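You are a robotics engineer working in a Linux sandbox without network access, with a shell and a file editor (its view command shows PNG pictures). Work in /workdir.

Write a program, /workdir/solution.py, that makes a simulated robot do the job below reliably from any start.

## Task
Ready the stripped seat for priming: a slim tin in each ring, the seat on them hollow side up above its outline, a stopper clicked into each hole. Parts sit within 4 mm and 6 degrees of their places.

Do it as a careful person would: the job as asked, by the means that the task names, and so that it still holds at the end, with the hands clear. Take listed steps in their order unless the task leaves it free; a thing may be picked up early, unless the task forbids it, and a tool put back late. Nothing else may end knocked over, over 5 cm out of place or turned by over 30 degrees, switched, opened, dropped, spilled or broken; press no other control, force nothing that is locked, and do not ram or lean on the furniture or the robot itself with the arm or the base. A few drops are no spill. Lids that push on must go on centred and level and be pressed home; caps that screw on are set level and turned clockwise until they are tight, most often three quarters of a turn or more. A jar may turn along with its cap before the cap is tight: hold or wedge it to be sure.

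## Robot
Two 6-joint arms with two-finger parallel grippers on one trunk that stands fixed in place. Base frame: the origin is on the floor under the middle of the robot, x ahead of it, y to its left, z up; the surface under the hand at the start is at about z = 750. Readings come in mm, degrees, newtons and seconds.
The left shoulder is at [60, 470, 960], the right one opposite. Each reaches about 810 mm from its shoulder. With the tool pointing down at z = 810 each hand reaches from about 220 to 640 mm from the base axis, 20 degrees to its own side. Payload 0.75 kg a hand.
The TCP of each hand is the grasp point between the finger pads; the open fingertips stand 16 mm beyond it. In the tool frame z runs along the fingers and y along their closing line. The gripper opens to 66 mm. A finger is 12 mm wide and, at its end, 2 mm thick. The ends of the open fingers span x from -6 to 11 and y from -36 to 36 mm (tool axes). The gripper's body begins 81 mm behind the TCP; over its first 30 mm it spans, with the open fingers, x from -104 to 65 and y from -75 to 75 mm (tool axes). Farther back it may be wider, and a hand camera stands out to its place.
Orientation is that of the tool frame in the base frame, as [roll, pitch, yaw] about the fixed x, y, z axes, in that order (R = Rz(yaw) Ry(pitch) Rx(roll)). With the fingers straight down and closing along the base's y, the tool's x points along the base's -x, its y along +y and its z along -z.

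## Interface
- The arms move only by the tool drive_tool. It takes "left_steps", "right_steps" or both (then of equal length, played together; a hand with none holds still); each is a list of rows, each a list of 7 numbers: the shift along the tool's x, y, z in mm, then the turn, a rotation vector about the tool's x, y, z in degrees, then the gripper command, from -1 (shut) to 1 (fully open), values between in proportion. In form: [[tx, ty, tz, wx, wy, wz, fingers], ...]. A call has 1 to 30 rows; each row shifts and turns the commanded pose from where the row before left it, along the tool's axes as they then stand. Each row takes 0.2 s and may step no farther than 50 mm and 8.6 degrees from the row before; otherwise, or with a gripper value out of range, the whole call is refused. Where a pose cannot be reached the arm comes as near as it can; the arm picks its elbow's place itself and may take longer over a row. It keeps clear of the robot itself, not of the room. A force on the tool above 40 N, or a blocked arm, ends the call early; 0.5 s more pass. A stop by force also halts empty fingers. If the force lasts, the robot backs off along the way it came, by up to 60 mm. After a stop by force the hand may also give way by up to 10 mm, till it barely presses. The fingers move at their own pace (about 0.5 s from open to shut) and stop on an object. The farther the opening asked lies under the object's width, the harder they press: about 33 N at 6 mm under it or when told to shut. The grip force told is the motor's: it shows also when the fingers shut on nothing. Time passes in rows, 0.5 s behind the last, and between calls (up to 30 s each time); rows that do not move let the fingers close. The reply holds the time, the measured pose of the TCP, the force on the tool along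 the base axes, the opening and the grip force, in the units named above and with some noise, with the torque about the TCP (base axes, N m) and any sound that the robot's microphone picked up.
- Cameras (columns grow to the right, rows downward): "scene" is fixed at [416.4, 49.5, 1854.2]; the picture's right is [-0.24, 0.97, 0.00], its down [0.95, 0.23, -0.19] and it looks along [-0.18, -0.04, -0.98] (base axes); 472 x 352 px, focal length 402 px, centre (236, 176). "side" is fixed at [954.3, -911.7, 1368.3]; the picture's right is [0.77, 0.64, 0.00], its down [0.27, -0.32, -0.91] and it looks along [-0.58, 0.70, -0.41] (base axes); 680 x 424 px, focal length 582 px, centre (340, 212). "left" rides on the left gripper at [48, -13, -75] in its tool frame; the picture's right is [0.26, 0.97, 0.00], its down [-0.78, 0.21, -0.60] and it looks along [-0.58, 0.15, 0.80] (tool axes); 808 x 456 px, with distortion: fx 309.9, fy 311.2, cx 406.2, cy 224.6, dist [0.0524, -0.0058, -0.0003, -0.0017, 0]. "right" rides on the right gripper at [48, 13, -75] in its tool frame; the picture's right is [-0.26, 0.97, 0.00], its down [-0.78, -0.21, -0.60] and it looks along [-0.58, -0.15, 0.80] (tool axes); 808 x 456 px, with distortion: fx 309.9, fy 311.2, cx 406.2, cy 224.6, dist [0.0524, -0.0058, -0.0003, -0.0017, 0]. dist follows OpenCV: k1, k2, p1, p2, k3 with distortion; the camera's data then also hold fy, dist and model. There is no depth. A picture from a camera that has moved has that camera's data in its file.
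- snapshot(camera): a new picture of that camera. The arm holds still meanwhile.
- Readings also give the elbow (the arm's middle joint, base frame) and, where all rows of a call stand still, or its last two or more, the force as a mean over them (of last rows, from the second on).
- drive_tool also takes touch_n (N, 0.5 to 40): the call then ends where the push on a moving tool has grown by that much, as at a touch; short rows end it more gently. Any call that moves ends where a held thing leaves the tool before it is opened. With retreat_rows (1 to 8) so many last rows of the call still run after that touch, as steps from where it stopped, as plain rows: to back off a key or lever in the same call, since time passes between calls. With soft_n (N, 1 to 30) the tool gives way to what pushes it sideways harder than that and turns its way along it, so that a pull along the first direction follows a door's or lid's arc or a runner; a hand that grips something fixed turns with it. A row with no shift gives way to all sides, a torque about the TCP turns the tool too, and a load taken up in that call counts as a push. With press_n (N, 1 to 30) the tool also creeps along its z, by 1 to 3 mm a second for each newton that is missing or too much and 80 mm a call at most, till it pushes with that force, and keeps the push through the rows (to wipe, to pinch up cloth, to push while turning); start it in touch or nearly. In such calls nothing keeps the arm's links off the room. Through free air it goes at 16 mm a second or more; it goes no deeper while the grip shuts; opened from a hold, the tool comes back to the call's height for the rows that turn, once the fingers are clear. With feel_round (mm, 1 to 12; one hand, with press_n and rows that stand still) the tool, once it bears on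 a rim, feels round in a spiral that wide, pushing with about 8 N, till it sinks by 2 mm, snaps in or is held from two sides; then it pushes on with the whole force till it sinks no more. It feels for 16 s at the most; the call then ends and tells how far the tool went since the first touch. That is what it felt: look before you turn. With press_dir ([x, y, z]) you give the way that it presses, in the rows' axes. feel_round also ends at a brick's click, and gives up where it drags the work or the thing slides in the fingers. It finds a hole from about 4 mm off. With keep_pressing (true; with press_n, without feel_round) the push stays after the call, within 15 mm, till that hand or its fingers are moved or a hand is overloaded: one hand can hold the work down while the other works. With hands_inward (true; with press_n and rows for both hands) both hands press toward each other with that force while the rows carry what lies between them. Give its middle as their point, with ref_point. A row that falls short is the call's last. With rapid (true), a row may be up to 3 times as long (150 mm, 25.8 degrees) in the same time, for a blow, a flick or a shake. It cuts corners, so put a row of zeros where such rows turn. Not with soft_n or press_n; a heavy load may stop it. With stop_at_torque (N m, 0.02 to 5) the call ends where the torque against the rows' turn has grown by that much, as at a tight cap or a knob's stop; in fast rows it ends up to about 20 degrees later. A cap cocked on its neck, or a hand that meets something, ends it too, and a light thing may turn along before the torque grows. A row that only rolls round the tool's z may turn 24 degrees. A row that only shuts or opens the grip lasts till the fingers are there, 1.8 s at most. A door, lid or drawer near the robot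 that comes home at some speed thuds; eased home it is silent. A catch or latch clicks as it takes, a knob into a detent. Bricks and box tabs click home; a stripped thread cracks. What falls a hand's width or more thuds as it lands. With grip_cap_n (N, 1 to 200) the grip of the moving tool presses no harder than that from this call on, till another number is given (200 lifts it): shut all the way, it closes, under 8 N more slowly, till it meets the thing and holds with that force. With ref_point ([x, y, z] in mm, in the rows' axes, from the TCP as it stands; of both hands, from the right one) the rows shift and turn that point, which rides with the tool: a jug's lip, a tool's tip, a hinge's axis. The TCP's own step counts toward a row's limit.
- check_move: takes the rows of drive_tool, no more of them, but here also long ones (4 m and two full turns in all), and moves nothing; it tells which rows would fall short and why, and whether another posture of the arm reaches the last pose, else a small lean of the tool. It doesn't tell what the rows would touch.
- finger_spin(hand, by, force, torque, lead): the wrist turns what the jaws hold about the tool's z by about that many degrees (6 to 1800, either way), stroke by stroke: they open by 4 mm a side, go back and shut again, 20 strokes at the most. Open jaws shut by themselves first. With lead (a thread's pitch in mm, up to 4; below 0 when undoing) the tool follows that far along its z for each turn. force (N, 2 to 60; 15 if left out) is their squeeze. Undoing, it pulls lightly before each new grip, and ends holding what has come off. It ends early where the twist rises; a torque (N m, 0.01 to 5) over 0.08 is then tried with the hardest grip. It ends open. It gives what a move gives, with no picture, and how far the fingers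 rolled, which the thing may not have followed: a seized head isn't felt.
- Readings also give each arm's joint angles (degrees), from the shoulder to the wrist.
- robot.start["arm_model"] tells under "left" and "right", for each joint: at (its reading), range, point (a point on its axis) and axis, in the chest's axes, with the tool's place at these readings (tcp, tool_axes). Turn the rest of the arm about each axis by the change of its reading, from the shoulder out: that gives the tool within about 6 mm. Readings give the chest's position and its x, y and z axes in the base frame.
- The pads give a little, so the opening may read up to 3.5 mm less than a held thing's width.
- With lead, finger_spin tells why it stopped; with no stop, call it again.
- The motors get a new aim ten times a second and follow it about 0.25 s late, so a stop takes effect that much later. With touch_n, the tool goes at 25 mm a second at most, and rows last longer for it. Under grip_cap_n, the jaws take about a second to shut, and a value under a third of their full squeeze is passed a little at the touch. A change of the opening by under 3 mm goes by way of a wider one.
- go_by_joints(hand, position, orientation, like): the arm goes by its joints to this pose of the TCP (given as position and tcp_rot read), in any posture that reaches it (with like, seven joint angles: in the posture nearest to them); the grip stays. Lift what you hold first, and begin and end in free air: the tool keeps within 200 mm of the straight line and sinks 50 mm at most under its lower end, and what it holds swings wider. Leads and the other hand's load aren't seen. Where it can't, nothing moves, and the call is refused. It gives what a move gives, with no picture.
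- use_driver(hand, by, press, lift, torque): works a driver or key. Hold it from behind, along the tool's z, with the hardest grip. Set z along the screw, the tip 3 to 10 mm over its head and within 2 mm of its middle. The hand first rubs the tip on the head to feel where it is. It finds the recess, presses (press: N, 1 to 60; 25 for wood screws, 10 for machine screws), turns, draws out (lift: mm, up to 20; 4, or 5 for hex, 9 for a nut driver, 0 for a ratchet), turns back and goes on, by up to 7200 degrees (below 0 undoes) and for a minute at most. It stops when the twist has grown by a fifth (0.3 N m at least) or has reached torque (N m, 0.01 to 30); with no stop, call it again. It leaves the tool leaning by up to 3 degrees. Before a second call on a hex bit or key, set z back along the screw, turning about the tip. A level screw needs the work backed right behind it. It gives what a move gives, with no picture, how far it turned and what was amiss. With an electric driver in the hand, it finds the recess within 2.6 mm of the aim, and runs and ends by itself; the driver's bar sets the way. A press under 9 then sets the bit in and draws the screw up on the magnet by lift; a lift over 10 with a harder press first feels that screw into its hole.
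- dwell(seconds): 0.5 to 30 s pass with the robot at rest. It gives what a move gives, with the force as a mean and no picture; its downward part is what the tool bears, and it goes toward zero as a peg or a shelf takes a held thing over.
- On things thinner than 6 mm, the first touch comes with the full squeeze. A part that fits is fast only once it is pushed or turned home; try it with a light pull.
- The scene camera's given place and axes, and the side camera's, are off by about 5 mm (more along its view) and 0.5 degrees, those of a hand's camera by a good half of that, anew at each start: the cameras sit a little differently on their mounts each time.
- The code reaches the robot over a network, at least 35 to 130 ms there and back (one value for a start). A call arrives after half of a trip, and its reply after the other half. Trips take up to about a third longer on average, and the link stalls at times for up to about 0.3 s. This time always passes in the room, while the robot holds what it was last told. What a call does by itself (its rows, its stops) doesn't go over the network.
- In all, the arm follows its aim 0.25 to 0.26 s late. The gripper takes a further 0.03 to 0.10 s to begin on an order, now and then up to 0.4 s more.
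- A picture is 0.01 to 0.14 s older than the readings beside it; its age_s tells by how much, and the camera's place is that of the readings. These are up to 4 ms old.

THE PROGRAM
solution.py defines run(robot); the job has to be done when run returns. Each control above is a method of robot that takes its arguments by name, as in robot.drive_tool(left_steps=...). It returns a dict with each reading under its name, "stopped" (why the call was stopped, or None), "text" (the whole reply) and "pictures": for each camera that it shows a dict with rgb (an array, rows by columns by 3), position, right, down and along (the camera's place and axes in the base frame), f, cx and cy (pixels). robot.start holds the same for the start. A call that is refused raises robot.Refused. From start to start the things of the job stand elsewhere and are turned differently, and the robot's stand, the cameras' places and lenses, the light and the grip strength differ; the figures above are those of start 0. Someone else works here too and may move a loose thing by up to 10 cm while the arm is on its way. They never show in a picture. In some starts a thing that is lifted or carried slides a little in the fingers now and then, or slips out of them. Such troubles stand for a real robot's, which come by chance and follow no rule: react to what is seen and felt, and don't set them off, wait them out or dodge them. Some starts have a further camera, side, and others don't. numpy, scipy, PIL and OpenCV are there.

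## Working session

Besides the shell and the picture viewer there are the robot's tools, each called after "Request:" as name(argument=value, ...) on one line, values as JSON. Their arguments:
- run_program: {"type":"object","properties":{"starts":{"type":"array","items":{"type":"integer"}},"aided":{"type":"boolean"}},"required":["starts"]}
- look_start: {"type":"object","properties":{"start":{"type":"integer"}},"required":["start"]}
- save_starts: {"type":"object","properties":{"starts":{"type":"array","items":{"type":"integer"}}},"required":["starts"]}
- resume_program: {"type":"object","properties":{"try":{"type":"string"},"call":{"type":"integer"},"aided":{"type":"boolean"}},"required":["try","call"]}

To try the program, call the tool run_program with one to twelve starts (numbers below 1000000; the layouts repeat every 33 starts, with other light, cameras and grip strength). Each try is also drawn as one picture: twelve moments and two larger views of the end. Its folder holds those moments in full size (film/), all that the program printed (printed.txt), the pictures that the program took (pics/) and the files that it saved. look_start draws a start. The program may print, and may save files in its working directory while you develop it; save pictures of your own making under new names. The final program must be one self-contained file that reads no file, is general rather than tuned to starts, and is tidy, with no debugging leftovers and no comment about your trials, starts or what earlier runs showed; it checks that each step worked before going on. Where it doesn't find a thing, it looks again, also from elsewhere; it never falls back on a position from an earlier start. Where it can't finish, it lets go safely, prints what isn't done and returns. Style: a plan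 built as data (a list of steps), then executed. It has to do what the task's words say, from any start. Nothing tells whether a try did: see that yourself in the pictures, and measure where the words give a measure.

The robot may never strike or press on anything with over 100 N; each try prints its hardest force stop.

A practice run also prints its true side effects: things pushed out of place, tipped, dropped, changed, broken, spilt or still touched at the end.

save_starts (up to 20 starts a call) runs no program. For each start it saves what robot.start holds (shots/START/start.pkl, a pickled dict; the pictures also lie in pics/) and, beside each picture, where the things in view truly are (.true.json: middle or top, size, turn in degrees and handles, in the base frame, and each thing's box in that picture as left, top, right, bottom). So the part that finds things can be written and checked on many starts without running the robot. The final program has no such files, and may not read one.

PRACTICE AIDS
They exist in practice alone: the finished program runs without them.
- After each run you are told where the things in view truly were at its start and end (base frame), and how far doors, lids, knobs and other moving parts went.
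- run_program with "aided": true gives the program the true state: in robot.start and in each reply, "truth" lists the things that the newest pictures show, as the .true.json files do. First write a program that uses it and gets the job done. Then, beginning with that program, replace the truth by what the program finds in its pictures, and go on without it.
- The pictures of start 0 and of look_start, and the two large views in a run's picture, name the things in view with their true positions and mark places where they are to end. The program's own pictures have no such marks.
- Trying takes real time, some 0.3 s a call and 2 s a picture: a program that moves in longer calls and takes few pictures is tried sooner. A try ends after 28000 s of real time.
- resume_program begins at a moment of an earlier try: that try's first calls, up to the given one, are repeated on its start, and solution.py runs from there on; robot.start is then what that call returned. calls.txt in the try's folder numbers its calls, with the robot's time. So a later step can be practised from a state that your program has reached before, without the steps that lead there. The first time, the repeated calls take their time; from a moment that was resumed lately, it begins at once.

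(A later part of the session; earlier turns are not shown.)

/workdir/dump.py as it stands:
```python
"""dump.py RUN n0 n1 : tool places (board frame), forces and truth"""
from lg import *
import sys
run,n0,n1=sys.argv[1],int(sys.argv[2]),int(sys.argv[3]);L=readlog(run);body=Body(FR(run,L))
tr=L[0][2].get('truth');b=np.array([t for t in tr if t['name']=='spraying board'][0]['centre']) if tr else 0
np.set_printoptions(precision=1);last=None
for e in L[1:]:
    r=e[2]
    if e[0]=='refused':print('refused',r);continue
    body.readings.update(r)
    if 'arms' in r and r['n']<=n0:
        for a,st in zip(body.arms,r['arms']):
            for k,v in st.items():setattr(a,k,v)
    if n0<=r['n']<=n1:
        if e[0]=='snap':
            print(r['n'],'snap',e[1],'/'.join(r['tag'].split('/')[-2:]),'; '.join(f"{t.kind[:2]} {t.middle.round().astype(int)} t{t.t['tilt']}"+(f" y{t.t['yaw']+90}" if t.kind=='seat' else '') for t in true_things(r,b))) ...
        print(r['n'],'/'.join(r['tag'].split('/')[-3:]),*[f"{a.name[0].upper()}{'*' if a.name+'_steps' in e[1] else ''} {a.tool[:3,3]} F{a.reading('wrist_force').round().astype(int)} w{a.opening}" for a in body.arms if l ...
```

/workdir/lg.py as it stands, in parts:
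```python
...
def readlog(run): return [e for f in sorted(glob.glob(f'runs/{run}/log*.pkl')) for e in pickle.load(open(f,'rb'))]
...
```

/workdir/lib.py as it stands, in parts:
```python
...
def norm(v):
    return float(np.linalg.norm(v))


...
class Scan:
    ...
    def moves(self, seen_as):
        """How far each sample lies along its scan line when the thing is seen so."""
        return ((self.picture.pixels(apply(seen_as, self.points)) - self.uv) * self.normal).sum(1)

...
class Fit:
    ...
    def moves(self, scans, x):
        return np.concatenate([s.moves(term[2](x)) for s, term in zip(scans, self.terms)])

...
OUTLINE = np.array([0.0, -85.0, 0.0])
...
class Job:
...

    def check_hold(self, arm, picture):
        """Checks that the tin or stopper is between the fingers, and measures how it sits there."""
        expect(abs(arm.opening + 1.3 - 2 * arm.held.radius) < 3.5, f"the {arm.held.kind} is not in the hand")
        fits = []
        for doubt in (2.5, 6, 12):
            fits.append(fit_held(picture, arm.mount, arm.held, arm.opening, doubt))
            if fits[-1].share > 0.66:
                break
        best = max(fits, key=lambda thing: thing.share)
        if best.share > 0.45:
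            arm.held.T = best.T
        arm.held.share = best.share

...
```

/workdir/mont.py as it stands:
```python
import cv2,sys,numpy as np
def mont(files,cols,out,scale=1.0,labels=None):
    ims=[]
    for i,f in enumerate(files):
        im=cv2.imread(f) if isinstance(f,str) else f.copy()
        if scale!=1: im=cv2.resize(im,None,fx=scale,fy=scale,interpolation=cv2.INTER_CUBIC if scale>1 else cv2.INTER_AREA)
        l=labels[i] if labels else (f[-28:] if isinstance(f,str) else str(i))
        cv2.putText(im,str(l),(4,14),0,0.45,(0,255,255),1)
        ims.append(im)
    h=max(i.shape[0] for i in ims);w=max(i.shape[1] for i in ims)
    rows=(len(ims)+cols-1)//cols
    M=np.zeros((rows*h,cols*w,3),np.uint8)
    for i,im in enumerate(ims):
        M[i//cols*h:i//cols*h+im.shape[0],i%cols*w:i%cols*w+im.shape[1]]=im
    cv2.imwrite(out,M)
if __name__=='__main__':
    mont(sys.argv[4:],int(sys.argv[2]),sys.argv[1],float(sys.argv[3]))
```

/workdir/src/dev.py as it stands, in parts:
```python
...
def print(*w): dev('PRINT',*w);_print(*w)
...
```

Request:
run_program(starts=[3,27,11,15,22,8,24,29,2,21,25,7], aided=true)

```text
start 3: the program ran to its end; ended at 505 s after 307 calls; force stops 0; side effects: none; picture: runs/018_start3/film.png
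truly, at the start (base frame, mm): stripped seat middle [422.0, 327.0, 767.0], turned -90.0 degrees; slim tin middle [468.0, -134.0, 805.0], turned -117.0 degrees; slim tin middle [416.0, -329.0, 805.0], turned -136.0 degrees; masking stopper middle [347.0, -382.0, 763.0], turned 57.0 degrees; masking stopper middle [304.0, -64.0, 763.0], turned -131.0 degrees; masking stopper middle [483.0, -197.0, 772.0], turned 118.0 degrees; spraying board middle [422.0, 70.0, 759.0], turned -90.0 degrees; wire brush middle [572.0, -95.0, 770.0], turned -90.0 degrees; sanding block middle [595.0, 100.0, 765.0], turned -86.0 degrees; cordless drill gear slider middle [730.0, 42.0, 988.0], slid to 0.0 (shut 0.0, open 14.0); cordless drill wire brush middle [730.0, -113.0, 952.0], turned to 0.0 degrees (shut 0.0, open 360.0); cotton rag middle [626.0, 267.0, 756.0], its own corners [[670.0, 307.0, 753.0], [721.0, 207.0, 753.0], [568.0, 169.0, 753.0], [535.0, 333.0, 753.0]], 94% lying open
truly, at the end (base frame, mm): stripped seat middle [423.0, -15.0, 859.0], turned -91.0 degrees; slim tin middle [422.0, 44.0, 805.0], turned -102.0 degrees; slim tin middle [423.0, -92.0, 805.0], turned -121.0 degrees; masking stopper middle [421.0, -137.0, 867.0], turned 75.0 degrees; masking stopper middle [482.0, 46.0, 867.0], turned -149.0 degrees; masking stopper middle [366.0, 48.0, 867.0], turned 12.0 degrees; rusty nut middle [575.0, 435.0, 752.0], turned -90.0 degrees
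truly, parts that move: cordless drill gear slider slides from 0 (shut) to 14 (open) mm: 0 at the start, 0 to 0 on the way, 0 at the end; cordless drill wire brush turns from 0 (shut) to 360 (open) degrees: 0 at the start, 0 to 0 on the way, 0 at the end; cordless drill reversing slider slides from 0 (shut) to 6 (open) mm: 0 at the start, 0 to 0 on the way, 0 at the end; cordless drill trigger slides from 0 (shut) to 9 (open) mm: -0 at the start, -0 to -0 on the way, -0 at the end
Done: the seat is ready for priming.

start 27: the program ran to its end; ended at 791 s after 460 calls; force stops 0; side effects: none; picture: runs/018_start27/film.png
truly, at the start (base frame, mm): stripped seat middle [422.0, 278.0, 767.0], turned -90.0 degrees; slim tin middle [419.0, -74.0, 805.0], turned -66.0 degrees; slim tin middle [444.0, -475.0, 796.0], turned -125.0 degrees; masking stopper middle [319.0, -181.0, 772.0], turned 21.0 degrees; masking stopper middle [362.0, -191.0, 772.0], turned 93.0 degrees; masking stopper middle [339.0, -117.0, 772.0], turned 108.0 degrees; spraying board middle [422.0, 20.0, 759.0], turned -90.0 degrees; wire brush middle [572.0, -145.0, 770.0], turned -90.0 degrees; hub cap middle [625.0, -350.0, 782.0], turned -70.0 degrees; flat screwdriver middle [625.0, -150.0, 765.0], turned 92.0 degrees; tricycle wheel middle [625.0, -350.0, 765.0], turned -70.0 degrees; cordless drill wire brush middle [730.0, -163.0, 952.0], turned to 0.0 degrees (shut 0.0, open 360.0); sanding block middle [595.0, 50.0, 765.0], turned -86.0 degrees; cordless drill gear slider middle [730.0, -8.0, 988.0], slid to 0.0 (shut 0.0, open 14.0); lid middle [760.0, -335.0, 869.0], turned -85.0 degrees; cotton rag middle [626.0, 217.0, 756.0], its own corners [[670.0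, 257.0, 753.0], [721.0, 157.0, 753.0], [568.0, 119.0, 753.0], [535.0, 283.0, 753.0]], 94% lying open
truly, at the end (base frame, mm): stripped seat middle [422.0, -67.0, 859.0], turned -90.0 degrees; slim tin middle [422.0, -8.0, 805.0], turned -66.0 degrees; slim tin middle [424.0, -143.0, 805.0], turned -80.0 degrees; masking stopper middle [422.0, -188.0, 867.0], turned 8.0 degrees; masking stopper middle [363.0, -5.0, 867.0], turned 33.0 degrees; masking stopper middle [479.0, -4.0, 867.0], turned 119.0 degrees; steel parts dish middle [625.0, -518.0, 771.0], turned -90.0 degrees
truly, parts that move: cordless drill wire brush turns from 0 (shut) to 360 (open) degrees: 0 at the start, 0 to 0 on the way, 0 at the end; cordless drill gear slider slides from 0 (shut) to 14 (open) mm: 0 at the start, 0 to 0 on the way, 0 at the end; cordless drill trigger slides from 0 (shut) to 9 (open) mm: -0 at the start, -0 to -0 on the way, -0 at the end; cordless drill reversing slider slides from 0 (shut) to 6 (open) mm: 0 at the start, 0 to 0 on the way, 0 at the end
Done: the seat is ready for priming.

start 11: the program ran to its end; ended at 591 s after 360 calls; force stops 0; side effects: none; picture: runs/018_start11/film.png
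truly, at the start (base frame, mm): stripped seat middle [422.0, 327.0, 767.0], turned -90.0 degrees; slim tin middle [371.0, -11.0, 805.0], turned -103.0 degrees; slim tin middle [411.0, -425.0, 777.0], turned 174.0 degrees; masking stopper middle [316.0, 96.0, 772.0], turned 25.0 degrees; masking stopper middle [381.0, -92.0, 772.0], turned -157.0 degrees; masking stopper middle [480.0, -405.0, 763.0], turned 1.0 degrees; spraying board middle [422.0, 70.0, 759.0], turned -90.0 degrees; sanding block middle [595.0, 100.0, 765.0], turned -86.0 degrees; cotton rag middle [626.0, 267.0, 756.0], its own corners [[670.0, 307.0, 753.0], [721.0, 207.0, 753.0], [568.0, 169.0, 753.0], [535.0, 333.0, 753.0]], 94% lying open; cordless drill gear slider middle [730.0, 42.0, 988.0], slid to 0.0 (shut 0.0, open 14.0); rusty bolt middle [595.0, 400.0, 764.0], turned -90.0 degrees; cordless drill reversing slider middle [733.0, 51.0, 908.0], slid to 0.0 (shut 0.0, open 6.0); cordless drill middle [730.0, 32.0, 896.0], turned -90.0 degrees; cordless drill trigger middle [730.0, 27.0, 904.0], slid to -0.0 (shut 0.0, open 9.0); wire brush middle [572.0, -95.0, 770.0], turned -90.0 degrees; battery pack middle [730.0, 60.0, 778.0], turned -90.0 degrees
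truly, at the end (base frame, mm): stripped seat middle [425.0, -15.0, 859.0], turned -90.0 degrees; slim tin middle [423.0, 40.0, 805.0], turned -87.0 degrees; slim tin middle [424.0, -93.0, 805.0], turned -155.0 degrees; masking stopper middle [483.0, 47.0, 867.0], turned 11.0 degrees; masking stopper middle [367.0, 47.0, 867.0], turned -159.0 degrees; masking stopper middle [424.0, -137.0, 867.0], turned 15.0 degrees; rusty nut middle [575.0, 435.0, 752.0], turned -90.0 degrees
truly, parts that move: cordless drill gear slider slides from 0 (shut) to 14 (open) mm: 0 at the start, 0 to 0 on the way, 0 at the end; cordless drill reversing slider slides from 0 (shut) to 6 (open) mm: 0 at the start, 0 to 0 on the way, 0 at the end; cordless drill trigger slides from 0 (shut) to 9 (open) mm: -0 at the start, -0 to -0 on the way, -0 at the end; cordless drill wire brush turns from 0 (shut) to 360 (open) degrees: 0 at the start, 0 to 0 on the way, 0 at the end
Done: the seat is ready for priming.

start 15: the program crashed; ended at 637 s after 437 calls; force stops 0; side effects: stopper is still touched; picture: runs/018_start15/film.png
truly, at the start (base frame, mm): stripped seat middle [372.0, 378.0, 767.0], turned -90.0 degrees; slim tin middle [441.0, -191.0, 805.0], turned 89.0 degrees; slim tin middle [453.0, -107.0, 805.0], turned 124.0 degrees; masking stopper middle [367.0, -326.0, 757.0], turned 176.0 degrees; masking stopper middle [265.0, -114.0, 772.0], turned -96.0 degrees; masking stopper middle [352.0, -114.0, 772.0], turned 31.0 degrees; wire brush middle [522.0, -45.0, 770.0], turned -90.0 degrees; spraying board middle [372.0, 120.0, 759.0], turned -90.0 degrees; flat screwdriver middle [575.0, -50.0, 765.0], turned 92.0 degrees; rusty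 bolt middle [545.0, 450.0, 764.0], turned -90.0 degrees; cotton rag middle [576.0, 317.0, 756.0], its own corners [[620.0, 357.0, 753.0], [671.0, 257.0, 753.0], [518.0, 219.0, 753.0], [485.0, 383.0, 753.0]], 94% lying open; cordless drill wire brush middle [680.0, -63.0, 952.0], turned to 0.0 degrees (shut 0.0, open 360.0); sanding block middle [545.0, 150.0, 765.0], turned -86.0 degrees; rusty nut middle [525.0, 485.0, 752.0], turned -90.0 degrees; hub cap middle [575.0, -250.0, 782.0], turned -70.0 degrees; cordless drill trigger middle [680.0, 77.0, 904.0], slid to -0.0 (shut 0.0, open 9.0)
truly, at the end (base frame, mm): stripped seat middle [372.0, 33.0, 859.0], turned -92.0 degrees; slim tin middle [372.0, -44.0, 805.0], turned 104.0 degrees; slim tin middle [372.0, 92.0, 805.0], turned 138.0 degrees; masking stopper middle [316.0, 97.0, 867.0], turned -15.0 degrees; masking stopper middle [362.0, -83.0, 895.0], turned 176.0 degrees; masking stopper middle [432.0, 94.0, 867.0], turned 119.0 degrees; wire brush middle [522.0, -45.0, 770.0], turned -90.0 degrees; spraying board middle [372.0, 120.0, 759.0], turned -90.0 degrees; flat screwdriver middle [575.0, -50.0, 765.0], turned 92.0 degrees; hub cap middle [575.0, -250.0, 782.0], turned -70.0 degrees; tricycle wheel middle [575.0, -250.0, 765.0], turned -70.0 degrees; cordless drill wire brush middle [680.0, -63.0, 952.0], turned to 0.0 degrees (shut 0.0, open 360.0); sanding block middle [545.0, 150.0, 765.0], turned -86.0 degrees; cordless drill trigger middle [680.0, 77.0, 904.0], slid to -0.0 (shut 0.0, open 9.0); cordless drill middle [680.0, 82.0, 896.0], turned -90.0 degrees; cordless drill reversing slider middle [683.0, 101.0, 908.0], slid to 0.0 (shut 0.0, open 6.0)
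truly, parts that move: cordless drill wire brush turns from 0 (shut) to 360 (open) degrees: 0 at the start, 0 to 0 on the way, 0 at the end; cordless drill trigger slides from 0 (shut) to 9 (open) mm: -0 at the start, -0 to -0 on the way, -0 at the end; cordless drill gear slider slides from 0 (shut) to 14 (open) mm: 0 at the start, 0 to 0 on the way, 0 at the end; cordless drill reversing slider slides from 0 (shut) to 6 (open) mm: 0 at the start, 0 to 0 on the way, 0 at the end
Not yet so that a stopper is clicked into the nose hole: the stopper does not snap in.
Traceback (most recent call last):
  File "solution.py", line 2061, in run
    step.action(job)
    ~~~~~~~~~~~^^^^^
  File "solution.py", line 2125, in wrapped
    dev('==',st.aim,'clock',float(job.body.readings['clock']));st.action(job)
                                                               ~~~~~~~~~^^^^^
  File "solution.py", line 2043, in <lambda>
    *[Step(f"a stopper is clicked into the {name} hole", lambda job, k=k: k in job.clicked, lambda job, k=k: click_a_stopper(job, k), 6)
                                                                                                             ~~~~~~~~~~~~~~~^^^^^^^^
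  File "solution.py", line 1992, in click_a_stopper
    expect(job.push_in(arm, number, spin), "the stopper does not snap in")
    ~~~~~~^^^^^^^^^^^^^^^^^^^^^^^^^^^^^^^^^^^^^^^^^^^^^^^^^^^^^^^^^^^^^^^^
  File "solution.py", line 25, in expect
    raise Trouble(otherwise)
<run_path>.Trouble: the stopper does not snap in

During handling of the above exception, another exception occurred:

Traceback (most recent call last):
  File "solution.py", line 2130, in run
    try:_run(Logged(robot))
        ~~~~^^^^^^^^^^^^^^^
  File "solution.py", line 2065, in run
    let_go(job)
    ~~~~~~^^^^^
  File "solution.py", line 2025, in let_go
    job.put_away(arm)
    ~~~~~~~~~~~~^^^^^
  File "solution.py", line 1668, in put_away
    spots = free_spots(self.room, thing, thing.middle, 60) + [RELAY] * (thing.kind == "stopper" and self.seat.foot[2] > 50)
                                                             ~~~~~~~~^~~~~~~~~~~~~~~~~~~~~~~~~~~~~~~~~~~~~~~~~~~~~~~~~~~~~~
TypeError: can't multiply sequence by non-int of type 'numpy.bool'

start 22: the program ran to its end; ended at 957 s after 638 calls; force stops 0; side effects: none; picture: runs/018_start22/film.png
truly, at the start (base frame, mm): stripped seat middle [494.0, 376.0, 767.0], turned 95.0 degrees; slim tin middle [535.0, -334.0, 805.0], turned -21.0 degrees; slim tin middle [454.0, -163.0, 805.0], turned -63.0 degrees; masking stopper middle [421.0, -21.0, 772.0], turned 159.0 degrees; masking stopper middle [521.0, -103.0, 766.0], turned -12.0 degrees; masking stopper middle [498.0, -4.0, 766.0], turned -32.0 degrees; spraying board middle [522.0, 70.0, 759.0], turned -90.0 degrees; wire brush middle [672.0, -95.0, 770.0], turned -90.0 degrees
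truly, at the end (base frame, mm): stripped seat middle [527.0, -15.0, 859.0], turned -91.0 degrees; slim tin middle [528.0, -92.0, 805.0], turned 10.0 degrees; slim tin middle [527.0, 44.0, 805.0], turned -79.0 degrees; masking stopper middle [586.0, 47.0, 867.0], turned 140.0 degrees; masking stopper middle [526.0, -137.0, 867.0], turned 45.0 degrees; masking stopper middle [470.0, 48.0, 868.0], turned -168.0 degrees
truly, parts that move: cordless drill gear slider slides from 0 (shut) to 14 (open) mm: 0 at the start, 0 to 0 on the way, 0 at the end; cordless drill trigger slides from 0 (shut) to 9 (open) mm: -0 at the start, -0 to -0 on the way, -0 at the end; cordless drill reversing slider slides from 0 (shut) to 6 (open) mm: 0 at the start, 0 to 0 on the way, 0 at the end; cordless drill wire brush turns from 0 (shut) to 360 (open) degrees: 0 at the start, 0 to 0 on the way, 0 at the end
Not yet so that no stopper is in the way: the fingers do not get round the stopper.
Done: the seat is ready for priming.

start 8: the program ran to its end; ended at 811 s after 552 calls; force stops 0; side effects: none; picture: runs/018_start8/film.png
truly, at the start (base frame, mm): stripped seat middle [568.0, 428.0, 767.0], turned 94.0 degrees; slim tin middle [470.0, -104.0, 805.0], turned -96.0 degrees; slim tin middle [550.0, -435.0, 796.0], turned -132.0 degrees; masking stopper middle [624.0, -154.0, 772.0], turned -127.0 degrees; masking stopper middle [468.0, -235.0, 772.0], turned 100.0 degrees; masking stopper middle [573.0, -187.0, 772.0], turned -162.0 degrees; spraying board middle [572.0, 70.0, 759.0], turned -90.0 degrees
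truly, at the end (base frame, mm): stripped seat middle [573.0, -16.0, 859.0], turned -90.0 degrees; slim tin middle [571.0, 43.0, 805.0], turned -69.0 degrees; slim tin middle [573.0, -94.0, 805.0], turned -140.0 degrees; masking stopper middle [515.0, 47.0, 867.0], turned -171.0 degrees; masking stopper middle [572.0, -137.0, 867.0], turned 103.0 degrees; masking stopper middle [631.0, 46.0, 867.0], turned -104.0 degrees
truly, parts that move: cordless drill reversing slider slides from 0 (shut) to 6 (open) mm: 0 at the start, 0 to 0 on the way, 0 at the end; cordless drill gear slider slides from 0 (shut) to 14 (open) mm: 0 at the start, 0 to 0 on the way, 0 at the end; cordless drill trigger slides from 0 (shut) to 9 (open) mm: -0 at the start, -0 to -0 on the way, -0 at the end; cordless drill wire brush turns from 0 (shut) to 360 (open) degrees: 0 at the start, 0 to 0 on the way, 0 at the end
Not yet so that a tin stands in each ring: the tin is not in the hand.
Done: the seat is ready for priming.

start 24: the program ran to its end; ended at 1032 s after 526 calls; force stops 0; side effects: none; picture: runs/018_start24/film.png
truly, at the start (base frame, mm): stripped seat middle [572.0, 327.0, 767.0], turned -90.0 degrees; slim tin middle [630.0, -162.0, 805.0], turned 92.0 degrees; slim tin middle [576.0, -443.0, 796.0], turned -8.0 degrees; masking stopper middle [574.0, -347.0, 772.0], turned 165.0 degrees; masking stopper middle [481.0, -215.0, 772.0], turned -32.0 degrees; masking stopper middle [652.0, -247.0, 772.0], turned -82.0 degrees; spraying board middle [572.0, 70.0, 759.0], turned -90.0 degrees
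truly, at the end (base frame, mm): stripped seat middle [576.0, -14.0, 859.0], turned -90.0 degrees; slim tin middle [575.0, 43.0, 805.0], turned 79.0 degrees; slim tin middle [576.0, -93.0, 805.0], turned 22.0 degrees; masking stopper middle [562.0, -336.0, 766.0], turned -116.0 degrees; masking stopper middle [478.0, -237.0, 766.0], turned -14.0 degrees; masking stopper middle [649.0, -230.0, 766.0], turned -164.0 degrees
truly, parts that move: cordless drill gear slider slides from 0 (shut) to 14 (open) mm: 0 at the start, 0 to 0 on the way, 0 at the end; cordless drill reversing slider slides from 0 (shut) to 6 (open) mm: 0 at the start, 0 to 0 on the way, 0 at the end; cordless drill trigger slides from 0 (shut) to 9 (open) mm: -0 at the start, -0 to -0 on the way, -0 at the end; cordless drill wire brush turns from 0 (shut) to 360 (open) degrees: 0 at the start, 0 to 0 on the way, 0 at the end
Not yet so that the seat lies on the tins: the seat was stopped or lost on its way.
Not yet so that a stopper is clicked into the far rear hole: the fingers do not get round the stopper.
Not yet so that a stopper is clicked into the far rear hole: the fingers do not get round the stopper.
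Not yet so that a stopper is clicked into the far rear hole: the fingers do not get round the stopper.
Not yet so that a stopper is clicked into the far rear hole: the fingers do not get round the stopper.
Not yet so that a stopper is clicked into the far rear hole: the fingers do not get round the stopper.
Not yet so that a stopper is clicked into the far rear hole: the fingers do not get round the stopper.
Not done: a stopper is clicked into the far rear hole; a stopper is clicked into the near rear hole; a stopper is clicked into the nose hole; the seat still lies above its outline.

start 29: the program ran to its end; ended at 601 s after 336 calls; force stops 0; side effects: none; picture: runs/018_start29/film.png
truly, at the start (base frame, mm): stripped seat middle [334.0, 324.0, 767.0], turned 96.0 degrees; slim tin middle [369.0, 55.0, 805.0], turned 160.0 degrees; slim tin middle [427.0, -174.0, 805.0], turned 132.0 degrees; masking stopper middle [439.0, -432.0, 763.0], turned -101.0 degrees; masking stopper middle [272.0, -111.0, 772.0], turned -40.0 degrees; masking stopper middle [390.0, -95.0, 772.0], turned -88.0 degrees; spraying board middle [372.0, 20.0, 759.0], turned -90.0 degrees; wire brush middle [522.0, -145.0, 770.0], turned -90.0 degrees; flat screwdriver middle [575.0, -150.0, 765.0], turned 92.0 degrees; cordless drill wire brush middle [680.0, -163.0, 952.0], turned to 0.0 degrees (shut 0.0, open 360.0); sanding block middle [545.0, 50.0, 765.0], turned -86.0 degrees; cordless drill gear slider middle [680.0, -8.0, 988.0], slid to 0.0 (shut 0.0, open 14.0); cordless drill trigger middle [680.0, -23.0, 904.0], slid to -0.0 (shut 0.0, open 9.0); cordless drill middle [680.0, -18.0, 896.0], turned -90.0 degrees; cordless drill reversing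 slider middle [683.0, 1.0, 908.0], slid to 0.0 (shut 0.0, open 6.0); hub cap middle [575.0, -350.0, 782.0], turned -70.0 degrees
truly, at the end (base frame, mm): stripped seat middle [372.0, -65.0, 859.0], turned -90.0 degrees; slim tin middle [372.0, -6.0, 805.0], turned 160.0 degrees; slim tin middle [371.0, -142.0, 805.0], turned 132.0 degrees; masking stopper middle [315.0, -2.0, 867.0], turned -132.0 degrees; masking stopper middle [372.0, -186.0, 867.0], turned -72.0 degrees; masking stopper middle [431.0, -3.0, 867.0], turned -13.0 degrees; steel parts dish middle [575.0, -518.0, 771.0], turned -90.0 degrees; lid middle [715.0, -560.0, 985.0], turned -110.0 degrees; rusty nut middle [525.0, 385.0, 752.0], turned -90.0 degrees
truly, parts that move: cordless drill wire brush turns from 0 (shut) to 360 (open) degrees: 0 at the start, 0 to 0 on the way, 0 at the end; cordless drill gear slider slides from 0 (shut) to 14 (open) mm: 0 at the start, 0 to 0 on the way, 0 at the end; cordless drill trigger slides from 0 (shut) to 9 (open) mm: -0 at the start, -0 to -0 on the way, -0 at the end; cordless drill reversing slider slides from 0 (shut) to 6 (open) mm: 0 at the start, 0 to 0 on the way, 0 at the end
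Done: the seat is ready for priming.

start 2: the program ran to its end; ended at 726 s after 413 calls; force stops 0; side effects: none; picture: runs/018_start2/film.png
truly, at the start (base frame, mm): stripped seat middle [422.0, 277.0, 767.0], turned -90.0 degrees; slim tin middle [338.0, 15.0, 805.0], turned 46.0 degrees; slim tin middle [464.0, -427.0, 800.0], turned 30.0 degrees; masking stopper middle [302.0, -245.0, 763.0], turned -43.0 degrees; masking stopper middle [446.0, -72.0, 772.0], turned 53.0 degrees; masking stopper middle [473.0, -151.0, 772.0], turned -167.0 degrees; spraying board middle [422.0, 20.0, 759.0], turned -90.0 degrees; sanding block middle [595.0, 50.0, 765.0], turned -86.0 degrees; wire brush middle [572.0, -145.0, 770.0], turned -90.0 degrees; cotton rag middle [626.0, 217.0, 756.0], its own corners [[670.0, 257.0, 753.0], [721.0, 157.0, 753.0], [568.0, 119.0, 753.0], [535.0, 283.0, 753.0]], 94% lying open; cordless drill gear slider middle [730.0, -8.0, 988.0], slid to 0.0 (shut 0.0, open 14.0); cordless drill middle [730.0, -18.0, 896.0], turned -90.0 degrees; cordless drill reversing slider middle [733.0, 1.0, 908.0], slid to 0.0 (shut 0.0, open 6.0); cordless drill trigger middle [730.0, -23.0, 904.0], slid to -0.0 (shut 0.0, open 9.0); cordless drill wire brush middle [730.0, -163.0, 952.0], turned to 0.0 degrees (shut 0.0, open 360.0); flat screwdriver middle [625.0, -150.0, 765.0], turned 92.0 degrees
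truly, at the end (base frame, mm): stripped seat middle [421.0, -65.0, 859.0], turned -89.0 degrees; slim tin middle [423.0, -7.0, 805.0], turned 31.0 degrees; slim tin middle [424.0, -143.0, 805.0], turned -15.0 degrees; masking stopper middle [422.0, -187.0, 867.0], turned -87.0 degrees; masking stopper middle [362.0, -4.0, 867.0], turned -34.0 degrees; masking stopper middle [479.0, -2.0, 868.0], turned -120.0 degrees; steel parts dish middle [625.0, -518.0, 771.0], turned -90.0 degrees
truly, parts that move: cordless drill gear slider slides from 0 (shut) to 14 (open) mm: 0 at the start, 0 to 0 on the way, 0 at the end; cordless drill reversing slider slides from 0 (shut) to 6 (open) mm: 0 at the start, 0 to 0 on the way, 0 at the end; cordless drill trigger slides from 0 (shut) to 9 (open) mm: -0 at the start, -0 to -0 on the way, -0 at the end; cordless drill wire brush turns from 0 (shut) to 360 (open) degrees: 0 at the start, 0 to 0 on the way, 0 at the end
Not yet so that a stopper is clicked into the nose hole: no hand can bring a stopper to its hole.
Done: the seat is ready for priming.

start 21: the program ran to its end; ended at 813 s after 521 calls; force stops 0; side effects: none; picture: runs/018_start21/film.png
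truly, at the start (base frame, mm): stripped seat middle [522.0, 278.0, 767.0], turned -90.0 degrees; slim tin middle [421.0, -355.0, 805.0], turned 8.0 degrees; slim tin middle [560.0, -327.0, 805.0], turned 93.0 degrees; masking stopper middle [450.0, -235.0, 772.0], turned 76.0 degrees; masking stopper middle [507.0, -3.0, 772.0], turned 34.0 degrees; masking stopper middle [588.0, -426.0, 763.0], turned 61.0 degrees; spraying board middle [522.0, 20.0, 759.0], turned -90.0 degrees
truly, at the end (base frame, mm): stripped seat middle [524.0, -67.0, 859.0], turned -91.0 degrees; slim tin middle [523.0, -141.0, 805.0], turned 23.0 degrees; slim tin middle [523.0, -8.0, 805.0], turned 123.0 degrees; masking stopper middle [583.0, -5.0, 867.0], turned 61.0 degrees; masking stopper middle [467.0, -4.0, 867.0], turned -1.0 degrees; masking stopper middle [523.0, -189.0, 867.0], turned -139.0 degrees
truly, parts that move: cordless drill gear slider slides from 0 (shut) to 14 (open) mm: 0 at the start, 0 to 0 on the way, 0 at the end; cordless drill reversing slider slides from 0 (shut) to 6 (open) mm: 0 at the start, 0 to 0 on the way, 0 at the end; cordless drill trigger slides from 0 (shut) to 9 (open) mm: -0 at the start, -0 to -0 on the way, -0 at the end; cordless drill wire brush turns from 0 (shut) to 360 (open) degrees: 0 at the start, 0 to 0 on the way, 0 at the end
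Not yet so that a stopper is clicked into the far rear hole: the stopper is not where it was.
Done: the seat is ready for priming.

start 25: the program ran to its end; ended at 557 s after 353 calls; force stops 0; side effects: none; picture: runs/018_start25/film.png
truly, at the start (base frame, mm): stripped seat middle [570.0, 307.0, 767.0], turned -90.0 degrees; slim tin middle [523.0, -10.0, 805.0], turned 29.0 degrees; slim tin middle [549.0, -532.0, 777.0], turned -179.0 degrees; masking stopper middle [563.0, -260.0, 772.0], turned 102.0 degrees; masking stopper middle [554.0, -321.0, 772.0], turned 43.0 degrees; masking stopper middle [469.0, -255.0, 772.0], turned -163.0 degrees; spraying board middle [572.0, -30.0, 759.0], turned -90.0 degrees; wire brush middle [722.0, -195.0, 770.0], turned -90.0 degrees; hub cap middle [775.0, -400.0, 782.0], turned -70.0 degrees; sanding block middle [745.0, 0.0, 765.0], turned -86.0 degrees
truly, at the end (base frame, mm): stripped seat middle [571.0, -115.0, 859.0], turned -91.0 degrees; slim tin middle [573.0, -58.0, 805.0], turned 29.0 degrees; slim tin middle [573.0, -193.0, 805.0], turned -18.0 degrees; masking stopper middle [514.0, -52.0, 868.0], turned 81.0 degrees; masking stopper middle [630.0, -54.0, 867.0], turned 57.0 degrees; masking stopper middle [569.0, -237.0, 867.0], turned -166.0 degrees
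truly, parts that move: cordless drill gear slider slides from 0 (shut) to 14 (open) mm: 0 at the start, 0 to 0 on the way, 0 at the end; cordless drill reversing slider slides from 0 (shut) to 6 (open) mm: 0 at the start, 0 to 0 on the way, 0 at the end; cordless drill trigger slides from 0 (shut) to 9 (open) mm: -0 at the start, -0 to -0 on the way, -0 at the end; cordless drill wire brush turns from 0 (shut) to 360 (open) degrees: 0 at the start, 0 to 0 on the way, 0 at the end
Done: the seat is ready for priming.

start 7: the program ran to its end; ended at 589 s after 388 calls; force stops 0; side effects: none; picture: runs/018_start7/film.png
truly, at the start (base frame, mm): stripped seat middle [472.0, 378.0, 767.0], turned -90.0 degrees; slim tin middle [479.0, -167.0, 805.0], turned -111.0 degrees; slim tin middle [526.0, -331.0, 800.0], turned 121.0 degrees; masking stopper middle [581.0, -137.0, 772.0], turned 84.0 degrees; masking stopper middle [389.0, 123.0, 772.0], turned 96.0 degrees; masking stopper middle [434.0, -370.0, 763.0], turned -101.0 degrees; spraying board middle [472.0, 120.0, 759.0], turned -90.0 degrees; sanding block middle [645.0, 150.0, 765.0], turned -86.0 degrees; cordless drill gear slider middle [780.0, 92.0, 988.0], slid to 0.0 (shut 0.0, open 14.0); cotton rag middle [676.0, 317.0, 756.0], its own corners [[720.0, 357.0, 753.0], [771.0, 257.0, 753.0], [618.0, 219.0, 753.0], [585.0, 383.0, 753.0]], 94% lying open; cordless drill middle [780.0, 82.0, 896.0], turned -90.0 degrees; cordless drill reversing slider middle [783.0, 101.0, 908.0], slid to 0.0 (shut 0.0, open 6.0); cordless drill trigger middle [780.0, 77.0, 904.0], slid to -0.0 (shut 0.0, open 9.0)
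truly, at the end (base frame, mm): stripped seat middle [473.0, 36.0, 859.0], turned -92.0 degrees; slim tin middle [474.0, 94.0, 805.0], turned -66.0 degrees; slim tin middle [473.0, -42.0, 805.0], turned 76.0 degrees; masking stopper middle [533.0, 97.0, 867.0], turned -158.0 degrees; masking stopper middle [469.0, -85.0, 867.0], turned 109.0 degrees; masking stopper middle [417.0, 100.0, 867.0], turned -26.0 degrees
truly, parts that move: cordless drill gear slider slides from 0 (shut) to 14 (open) mm: 0 at the start, 0 to 0 on the way, 0 at the end; cordless drill reversing slider slides from 0 (shut) to 6 (open) mm: 0 at the start, 0 to 0 on the way, 0 at the end; cordless drill trigger slides from 0 (shut) to 9 (open) mm: -0 at the start, -0 to -0 on the way, -0 at the end; cordless drill wire brush turns from 0 (shut) to 360 (open) degrees: 0 at the start, 0 to 0 on the way, 0 at the end
Done: the seat is ready for priming.
```

```bash
cd /workdir
cp -r src src_018; cat > ev.py <<'E'
"""ev.py PREFIX: final true errors from aided logs"""
from lg import *
import sys,os
np.set_printoptions(precision=1)
for d in sorted(glob.glob(f'runs/{sys.argv[1]}*')):
    run=d[5:];L=readlog(run);T={}
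    if not L or not L[0][2].get('truth'):continue
    b0=[t for t in L[0][2]['truth'] if t['name']=='spraying board'][0];moves=[];b=b0
    for e in L:
        tr=e[2].get('truth') if e[0]=='snap' else None
        for t in tr or []:
            if t['name']=='spraying board':
                if norm(np.subtract(t['centre'],b['centre']))>1.1 :moves.append((e[2]['n'],*(np.subtract(t['centre'],b0['centre'])[:2]).astype(int).tolist(),t['yaw']+90));b=t
                bl=t
            if t['name']=='stripped seat':seat=t
    print(run,'board moves',moves,'seat',np.subtract(seat['centre'],bl['centre'])-OUTLINE-[0,0,100],seat['yaw']+90)
E
python ev.py 018; ls runs/018_start3; ls runs/018_start3/pics | wc -l
```

```text
018_start11 board moves [(39, 1, -1, 0.0)] seat [2. 1. 0.] 0.0
018_start15 board moves [] seat [ 0. -2.  0.] -2.0
018_start2 board moves [] seat [-1.  0.  0.] 1.0
018_start21 board moves [] seat [ 2. -2.  0.] -1.0
018_start22 board moves [(92, 1, 2, 0.0), (109, 3, 2, 0.0), (125, 4, 3, 1.0), (629, 5, 2, 1.0)] seat [ 0. -2.  0.] -1.0
018_start24 board moves [(344, 2, 0, 0.0)] seat [2. 1. 0.] 0.0
018_start25 board moves [] seat [-1.  0.  0.] -1.0
018_start27 board moves [] seat [ 0. -2.  0.] 0.0
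018_start29 board moves [] seat [0. 0. 0.] 0.0
018_start3 board moves [] seat [1. 0. 0.] -1.0
018_start7 board moves [] seat [1. 1. 0.] -2.0
018_start8 board moves [] seat [ 1. -1.  0.] 0.0
calls.txt
film
film.png
log00.pkl
log01.pkl
log02.pkl
log03.pkl
notes.txt
pics
printed.txt
solution.py
156
```

```bash
cd /workdir; grep -v "LS\|look_at_seat" runs/018_start24/notes.txt | awk 'NR>24' | sed 's/  */ /g; s/\[ /[/g; s/stopper/st/g; s/check_hold/CH/' | cut -c1-140 | grep -v "^\[[0-9]*\] \(tin\|seat\)" | head -50
```

```text
[142] lifted left [-2.9 -0.7 -5.1 0.6 -1.8 0.2] 0.55 2.90
[143] lifted right [0.4 -0.5 5.2 2.1 -1.8 0.2] 0.36 3.20
[144] lift_the_seat/carry STOP stopped in row 7 (right hand): the held thing left the tool; the commanded pose is now the measured one HEARD
[144] PRINT Not yet so that the seat lies on the tins: the seat was stopped or lost on its way.
[147] let_go/lower_seat STOP stopped in row 25 (left hand): the force on the tool changed by as much as was asked; the commanded pose now li
[150] == the parts are found clock 244.00
[162] inspect right tin [-0.3 -163.1 45.7] tilt 1 | err [-0.3 -0.1 -0.3] tilt 0
[162] st [79.6 -316.3 12.9] tilt 1 | err [-0.4 0.7 -0.1] tilt 0
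[162] st [-90.8 -284.6 10.9] tilt 1 | err [0.2 0.4 -2.1] tilt 0
[162] st [1.2 -415.5 13.9] tilt 0 | err [-0.8 1.5 0.9] tilt 0
[162] == a tin stands in each ring clock 282.00
[166] inspect left tin [-0.4 -27.2 46.2] tilt 1 | err [-0.4 0.8 0.2] tilt 0
[178] CH left [12.8 0. 21.8] axis [-55.6 0. -83.1] w 56.70 0.39 tin [-0.5 -26.5 78.6] tilt 0 | err [-0.5 0.5 32.6] tilt 0
[180] CH left [12.8 0. 21.8] axis [-55.6 0. -83.1] w 54.30 0.42 tin [-1.1 -27. 82.7] tilt 0 | err [-0.1 -0. 32.7] tilt 0
[182] CH left [12.8 0. 21.8] axis [-55.6 0. -83.1] w 54.30 0.41 tin [3.2 -29.9 79.8] tilt 1 | err [1.2 -0.9 32.8] tilt 2
[192] CH left [12.8 0. 21.8] axis [-55.6 0. -83.1] w 54.50 0.43 tin [3.4 -29.3 77.4] tilt 1 | err [1.4 -1.3 31.4] tilt 1
[202] CH left [29.5 -0.1 43.5] axis [-53.1 -0.5 -84.7] w 53.90 0.55 tin [1.5 -27.8 47.2] tilt 3 | err [-0.5 0.2 1.2] tilt 0
[215] inspect left tin [0.2 -27.5 46.1] tilt 1 | err [-0.8 1.5 0.1] tilt 0
[215] == the seat lies within reach of both hands clock 341.90
[217] == the seat lies on the tins clock 344.30
[223] measure_seat seat [-60. 97.7 7.8] tilt 0 yaw -26.0 | err [-1. 0.7 -0.2] tilt 0 yaw -26.0
[251] lifted left [-0.6 1. -8.1 3. 0.9 0.8] 0.47 3.20
[252] lifted right [2.4 3.4 12.1 4.7 -1.2 1.5] 0.41 5.20
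[273] measure_seat seat [0.2 -79.9 99.8] tilt 0 yaw -1.1 | err [-0.8 0.1 -0.2] tilt 0 yaw -1.0
[273] == the seat lies above its outline clock 443.70
[279] measure_seat seat [0.2 -79.9 99.8] tilt 0 yaw -1.1 | err [-0.8 0.1 -0.2] tilt 0 yaw -1.0
[321] measure_seat seat [1. -84.3 99.8] tilt 0 yaw -0.7 | err [-0. 0.7 -0.2] tilt 0 yaw 0.0
[321] == a st is clicked into the far rear hole clock 523.10
[324] inspect right st [78.6 -317.2 14.1] tilt 1 | err [-1.4 -0.2 1.1] tilt 0
[337] PRINT Not yet so that a st is clicked into the far rear hole: the fingers do not get round the st.
[337] == the parts are found clock 548.80
[349] st [82.2 -315.5 13.2] tilt 1 | err [-0.8 1.5 0.2] tilt 0
[349] st [3.2 -415.1 15. ] tilt 0 | err [-1.8 1.9 2. ] tilt 0
[349] st [-88.2 -284.6 11.1] tilt 1 | err [0.8 0.4 -1.9] tilt 0
[349] == the seat lies above its outline clock 572.70
[355] measure_seat seat [1.2 -84.4 99.7] tilt 0 yaw -0.6 | err [-1.8 0.6 -0.3] tilt 0 yaw 0.0
[355] == a st is clicked into the far rear hole clock 612.40
[358] inspect right st [4.6 -416.4 13.8] tilt 0 | err [-0.4 0.6 0.8] tilt 0
[371] PRINT Not yet so that a st is clicked into the far rear hole: the fingers do not get round the st.
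[371] == the parts are found clock 638.20
[383] st [82.2 -315.5 13.1] tilt 1 | err [-0.8 1.5 0.1] tilt 0
[383] st [3.2 -415. 15.2] tilt 0 | err [-1.8 2. 2.2] tilt 0
[383] st [-88.1 -284.6 10.9] tilt 1 | err [0.9 0.4 -2.1] tilt 0
[383] == the seat lies above its outline clock 660.70
[389] measure_seat seat [1.2 -84.1 99.8] tilt 0 yaw -0.6 | err [-1.8 0.9 -0.2] tilt 0 yaw 0.0
[389] == a st is clicked into the far rear hole clock 694.20
[392] inspect right st [3.8 -416.5 14.1] tilt 0 | err [-1.2 0.5 1.1] tilt 0
[405] PRINT Not yet so that a st is clicked into the far rear hole: the fingers do not get round the st.
[405] == the parts are found clock 721.00
[417] st [82.1 -315.5 13.1] tilt 1 | err [-0.9 1.5 0.1] tilt 0
```

```bash
cd /workdir; python dump.py 018_start24 326 340 r | cut -c1-150;  python dump.py 018_start24 363 372 r | cut -c1-150
```

```text
326 take/travel/go R* [  56.8 -344.4   48.7] F[-1  0  2] w28.1  
327 snap right take/look se [  1 -85 100] t0 y0.0; ti [  1 -28  46] t0; ti [   1 -163   46] t0; st [   2 -417   13] t0; st [ -91 -285   13] t0; st [  
328 move/take/slide R* [  60.8 -333.    37.2] F[-7 -2  3] w28.1  
329 snap right take/look se [  1 -85 100] t0 y0.0; ti [  1 -28  46] t0; ti [   1 -163   46] t0; st [   2 -417   13] t0; st [ -91 -285   13] t0; st [  
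330 move/take/slide R* [  65.1 -330.1   32.6] F[-7 -2  2] w28.1  
331 move/take/settle R* [  67.4 -329.6   35.1] F[-2 -1 -2] w28.1  
332 move/take/settle R* [  67.  -329.1   35.1] F[ 6  1 -3] w28.1  
333 move/take/settle R* [  65.  -329.    33.8] F[ 7  1 -3] w28.1  
334 move/take/slide R* [  78.7 -321.3   16.7] F[-6 -3  6] w27.9  
335 move/take/settle R* [  78.3 -318.4   16.9] F[ 6  2 -3] w27.9  
336 move/take/settle R* [  76.7 -318.4   16.8] F[ 5  2 -1] w27.9  
337 move/take/settle R* [  76.8 -319.3   16.6] F[ 7  2 -1] w27.9  
338 overview/park/go R* [-264.2 -710.   284.1] F[ 5 -4  2] w27.8  
339 snap scene find_the_parts/overview se [  3 -85 100] t0 y0.0; ti [  2 -28  46] t0; ti [   3 -163   46] t0; st [   5 -417   13] t0; st [ -89 -285   
340 view/travel/go R* [-156.4 -431.9  201.1] F[0 0 4] w27.8  
363 snap right take/look se [  3 -85 100] t0 y0.0; ti [  2 -28  46] t0; ti [   3 -163   46] t0; st [   5 -417   13] t0; st [ -89 -285   13] t0; st [  
364 move/take/slide R* [ -11.8 -428.4   37.6] F[-5 -1  3] w28.1  
365 move/take/settle R* [  -9.2 -428.3   39.1] F[-5 -1  2] w28.1  
366 move/take/settle R* [  -8.1 -431.4   39.4] F[1 0 1] w28.1  
367 move/take/settle R* [ -11.  -426.9   38.3] F[ 2  0 -2] w28.1  
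368 move/take/slide R* [  -1.2 -418.3   17.1] F[-5 -1  3] w28.1  
369 move/take/settle R* [  -1.  -418.2   16.9] F[-1 -1 -1] w28.1  
370 move/take/settle R* [  -0.4 -418.2   17.7] F[ 5  1 -1] w28.1  
371 move/take/settle R* [  -0.6 -418.2   17.7] F[ 3  0 -3] w28.1  
372 overview/park/go R* [-265.6 -711.4  283. ] F[ 5 -2  2] w28.1  
```

```bash
cd /workdir; python - <<'E'
from lg import *
L=readlog('018_start24')
for e in L:
    if e[0]=='drive_tool' and e[2].get('stopped'):print(e[2]['n'],e[2]['stopped']);k=e
print([x for x in k[2] if not x.startswith(('left','right'))])
print(k[2]['text'][:500])
E
python dump.py 018_start24 140 150 | cut -c1-230; grep -h STOP runs/018*/notes.txt | grep -v "HEARD snap" | cut -c1-200
```

```text
144 stopped in row 7 (right hand): the held thing left the tool; the commanded pose is now the measured one
147 stopped in row 25 (left hand): the force on the tool changed by as much as was asked; the commanded pose now lies on the row's line, as far along as the tool got
['stopped', 'text', 'clock', 'chest position', 'chest axes', 'stopped in row 25 (left hand)', 'truth', 'tag', 'n']
clock: 240.4
left_position: [560.9, 312.0, 782.4]
left_tcp_rot: [179.8, 17.6, 173.0]
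left_wrist_force: [1.2, -0.2, 3.9]
left_wrist_torque: [-0.31, -0.22, -0.18]
left_width: 3.5
left_finger_force: 32.7
left_joint angles: [18.9, 38.0, 0.0, 90.6, -6.6, 34.5, 16.8]
left_elbow: [280.3, 393.9, 1160.1]
right_position: [483.9, 18.7, 905.6]
right_tcp_rot: [-174.0, 29.4, -137.7]
right_wrist_force: [1.3, 0.2, 0.1]
right_wrist_torque: [0.01, 0.04, 0.0]
right_width: 0.0
right_finger_force: 23.9
right_joint a
140 grip_seat/shut_on_rim/open_to L* [ -7.1 242.1  23.4] F[-2  2  5] w2.9 R* [-72.1 -39.4  20.8] F[5 7 0] w3.2  
141 lift_the_seat/carry L* [-11.5 241.   41.3] F[-1  0 -9] w2.9 R* [-75.8 -40.3  30.9] F[-1 -2 -5] w3.2  
142 snap left lift_the_seat se [-53  94  21] t2 y-23.0; ti [  0 -28  46] t0; ti [   0 -163   46] t0; st [   2 -417   13] t0; st [ -91 -285   13] t0; st [  80 -317   13] t0
143 snap right lift_the_seat se [-53  94  22] t2 y-23.0; ti [  0 -28  46] t0; ti [   0 -163   46] t0; st [   2 -417   13] t0; st [ -91 -285   13] t0; st [  80 -317   13] t0
144 lift_the_seat/carry L* [-10.  241.9 116.7] F[2 0 0] w4.9 R* [-71.5 -36.5 115.9] F[2 2 2] w0.0 stopped in row 7 (right hand): the held thing left the tool; the commanded pose is now the measured one 
145 let_go/stop_holding/relax L [-10.5 242.4 114.7] F[ 3 -1  0] w4.8 R* [-71.3 -36.5 115. ] F[1 2 2] w0.0  
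146 let_go/stop_holding L [-10.9 242.8 113.4] F[2 0 0] w4.8 R* [-88.4 -49.2 148.5] F[ 8 11 -2] w0.0  
147 let_go/lower_seat L* [-11.8 242.1  23.8] F[1 0 4] w3.5 R [-88.9 -50.  150.3] F[1 0 0] w0.0 stopped in row 25 (left hand): the force on the tool changed by as much as was asked; the commanded pose now lies on the row's line, as
148 let_go/leave_seat/relax L* [-11.8 242.   23.9] F[1 0 2] w3.5 R [-88.9 -50.  150.3] F[ 1  2 -1] w0.0  
149 let_go/leave_seat/open_to L* [-12.7 241.5  23.7] F[0 0 0] w22.2 R [-89.  -50.  150.2] F[0 1 1] w0.0  
150 let_go/leave_seat L* [-26.3 243.5  79.4] F[ 8 -2 -3] w22.2 R [-89.  -49.9 150.2] F[ 1  0 -1] w0.0  
[243] click_a_stopper/release/relax STOP None HEARD pop
[577] click_a_stopper/release/relax STOP None HEARD pop
[144] lift_the_seat/carry STOP stopped in row 7 (right hand): the held thing left the tool; the commanded pose is now the measured one HEARD None
[147] let_go/lower_seat STOP stopped in row 25 (left hand): the force on the tool changed by as much as was asked; the commanded pose now lies on the row's line, as far along as the tool got HEARD Non
[302] click_a_stopper/release STOP None HEARD pop
[139] let_go/release/relax STOP stopped in row 1 (right hand): the held thing left the tool; the commanded pose is now the measured one HEARD None
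```

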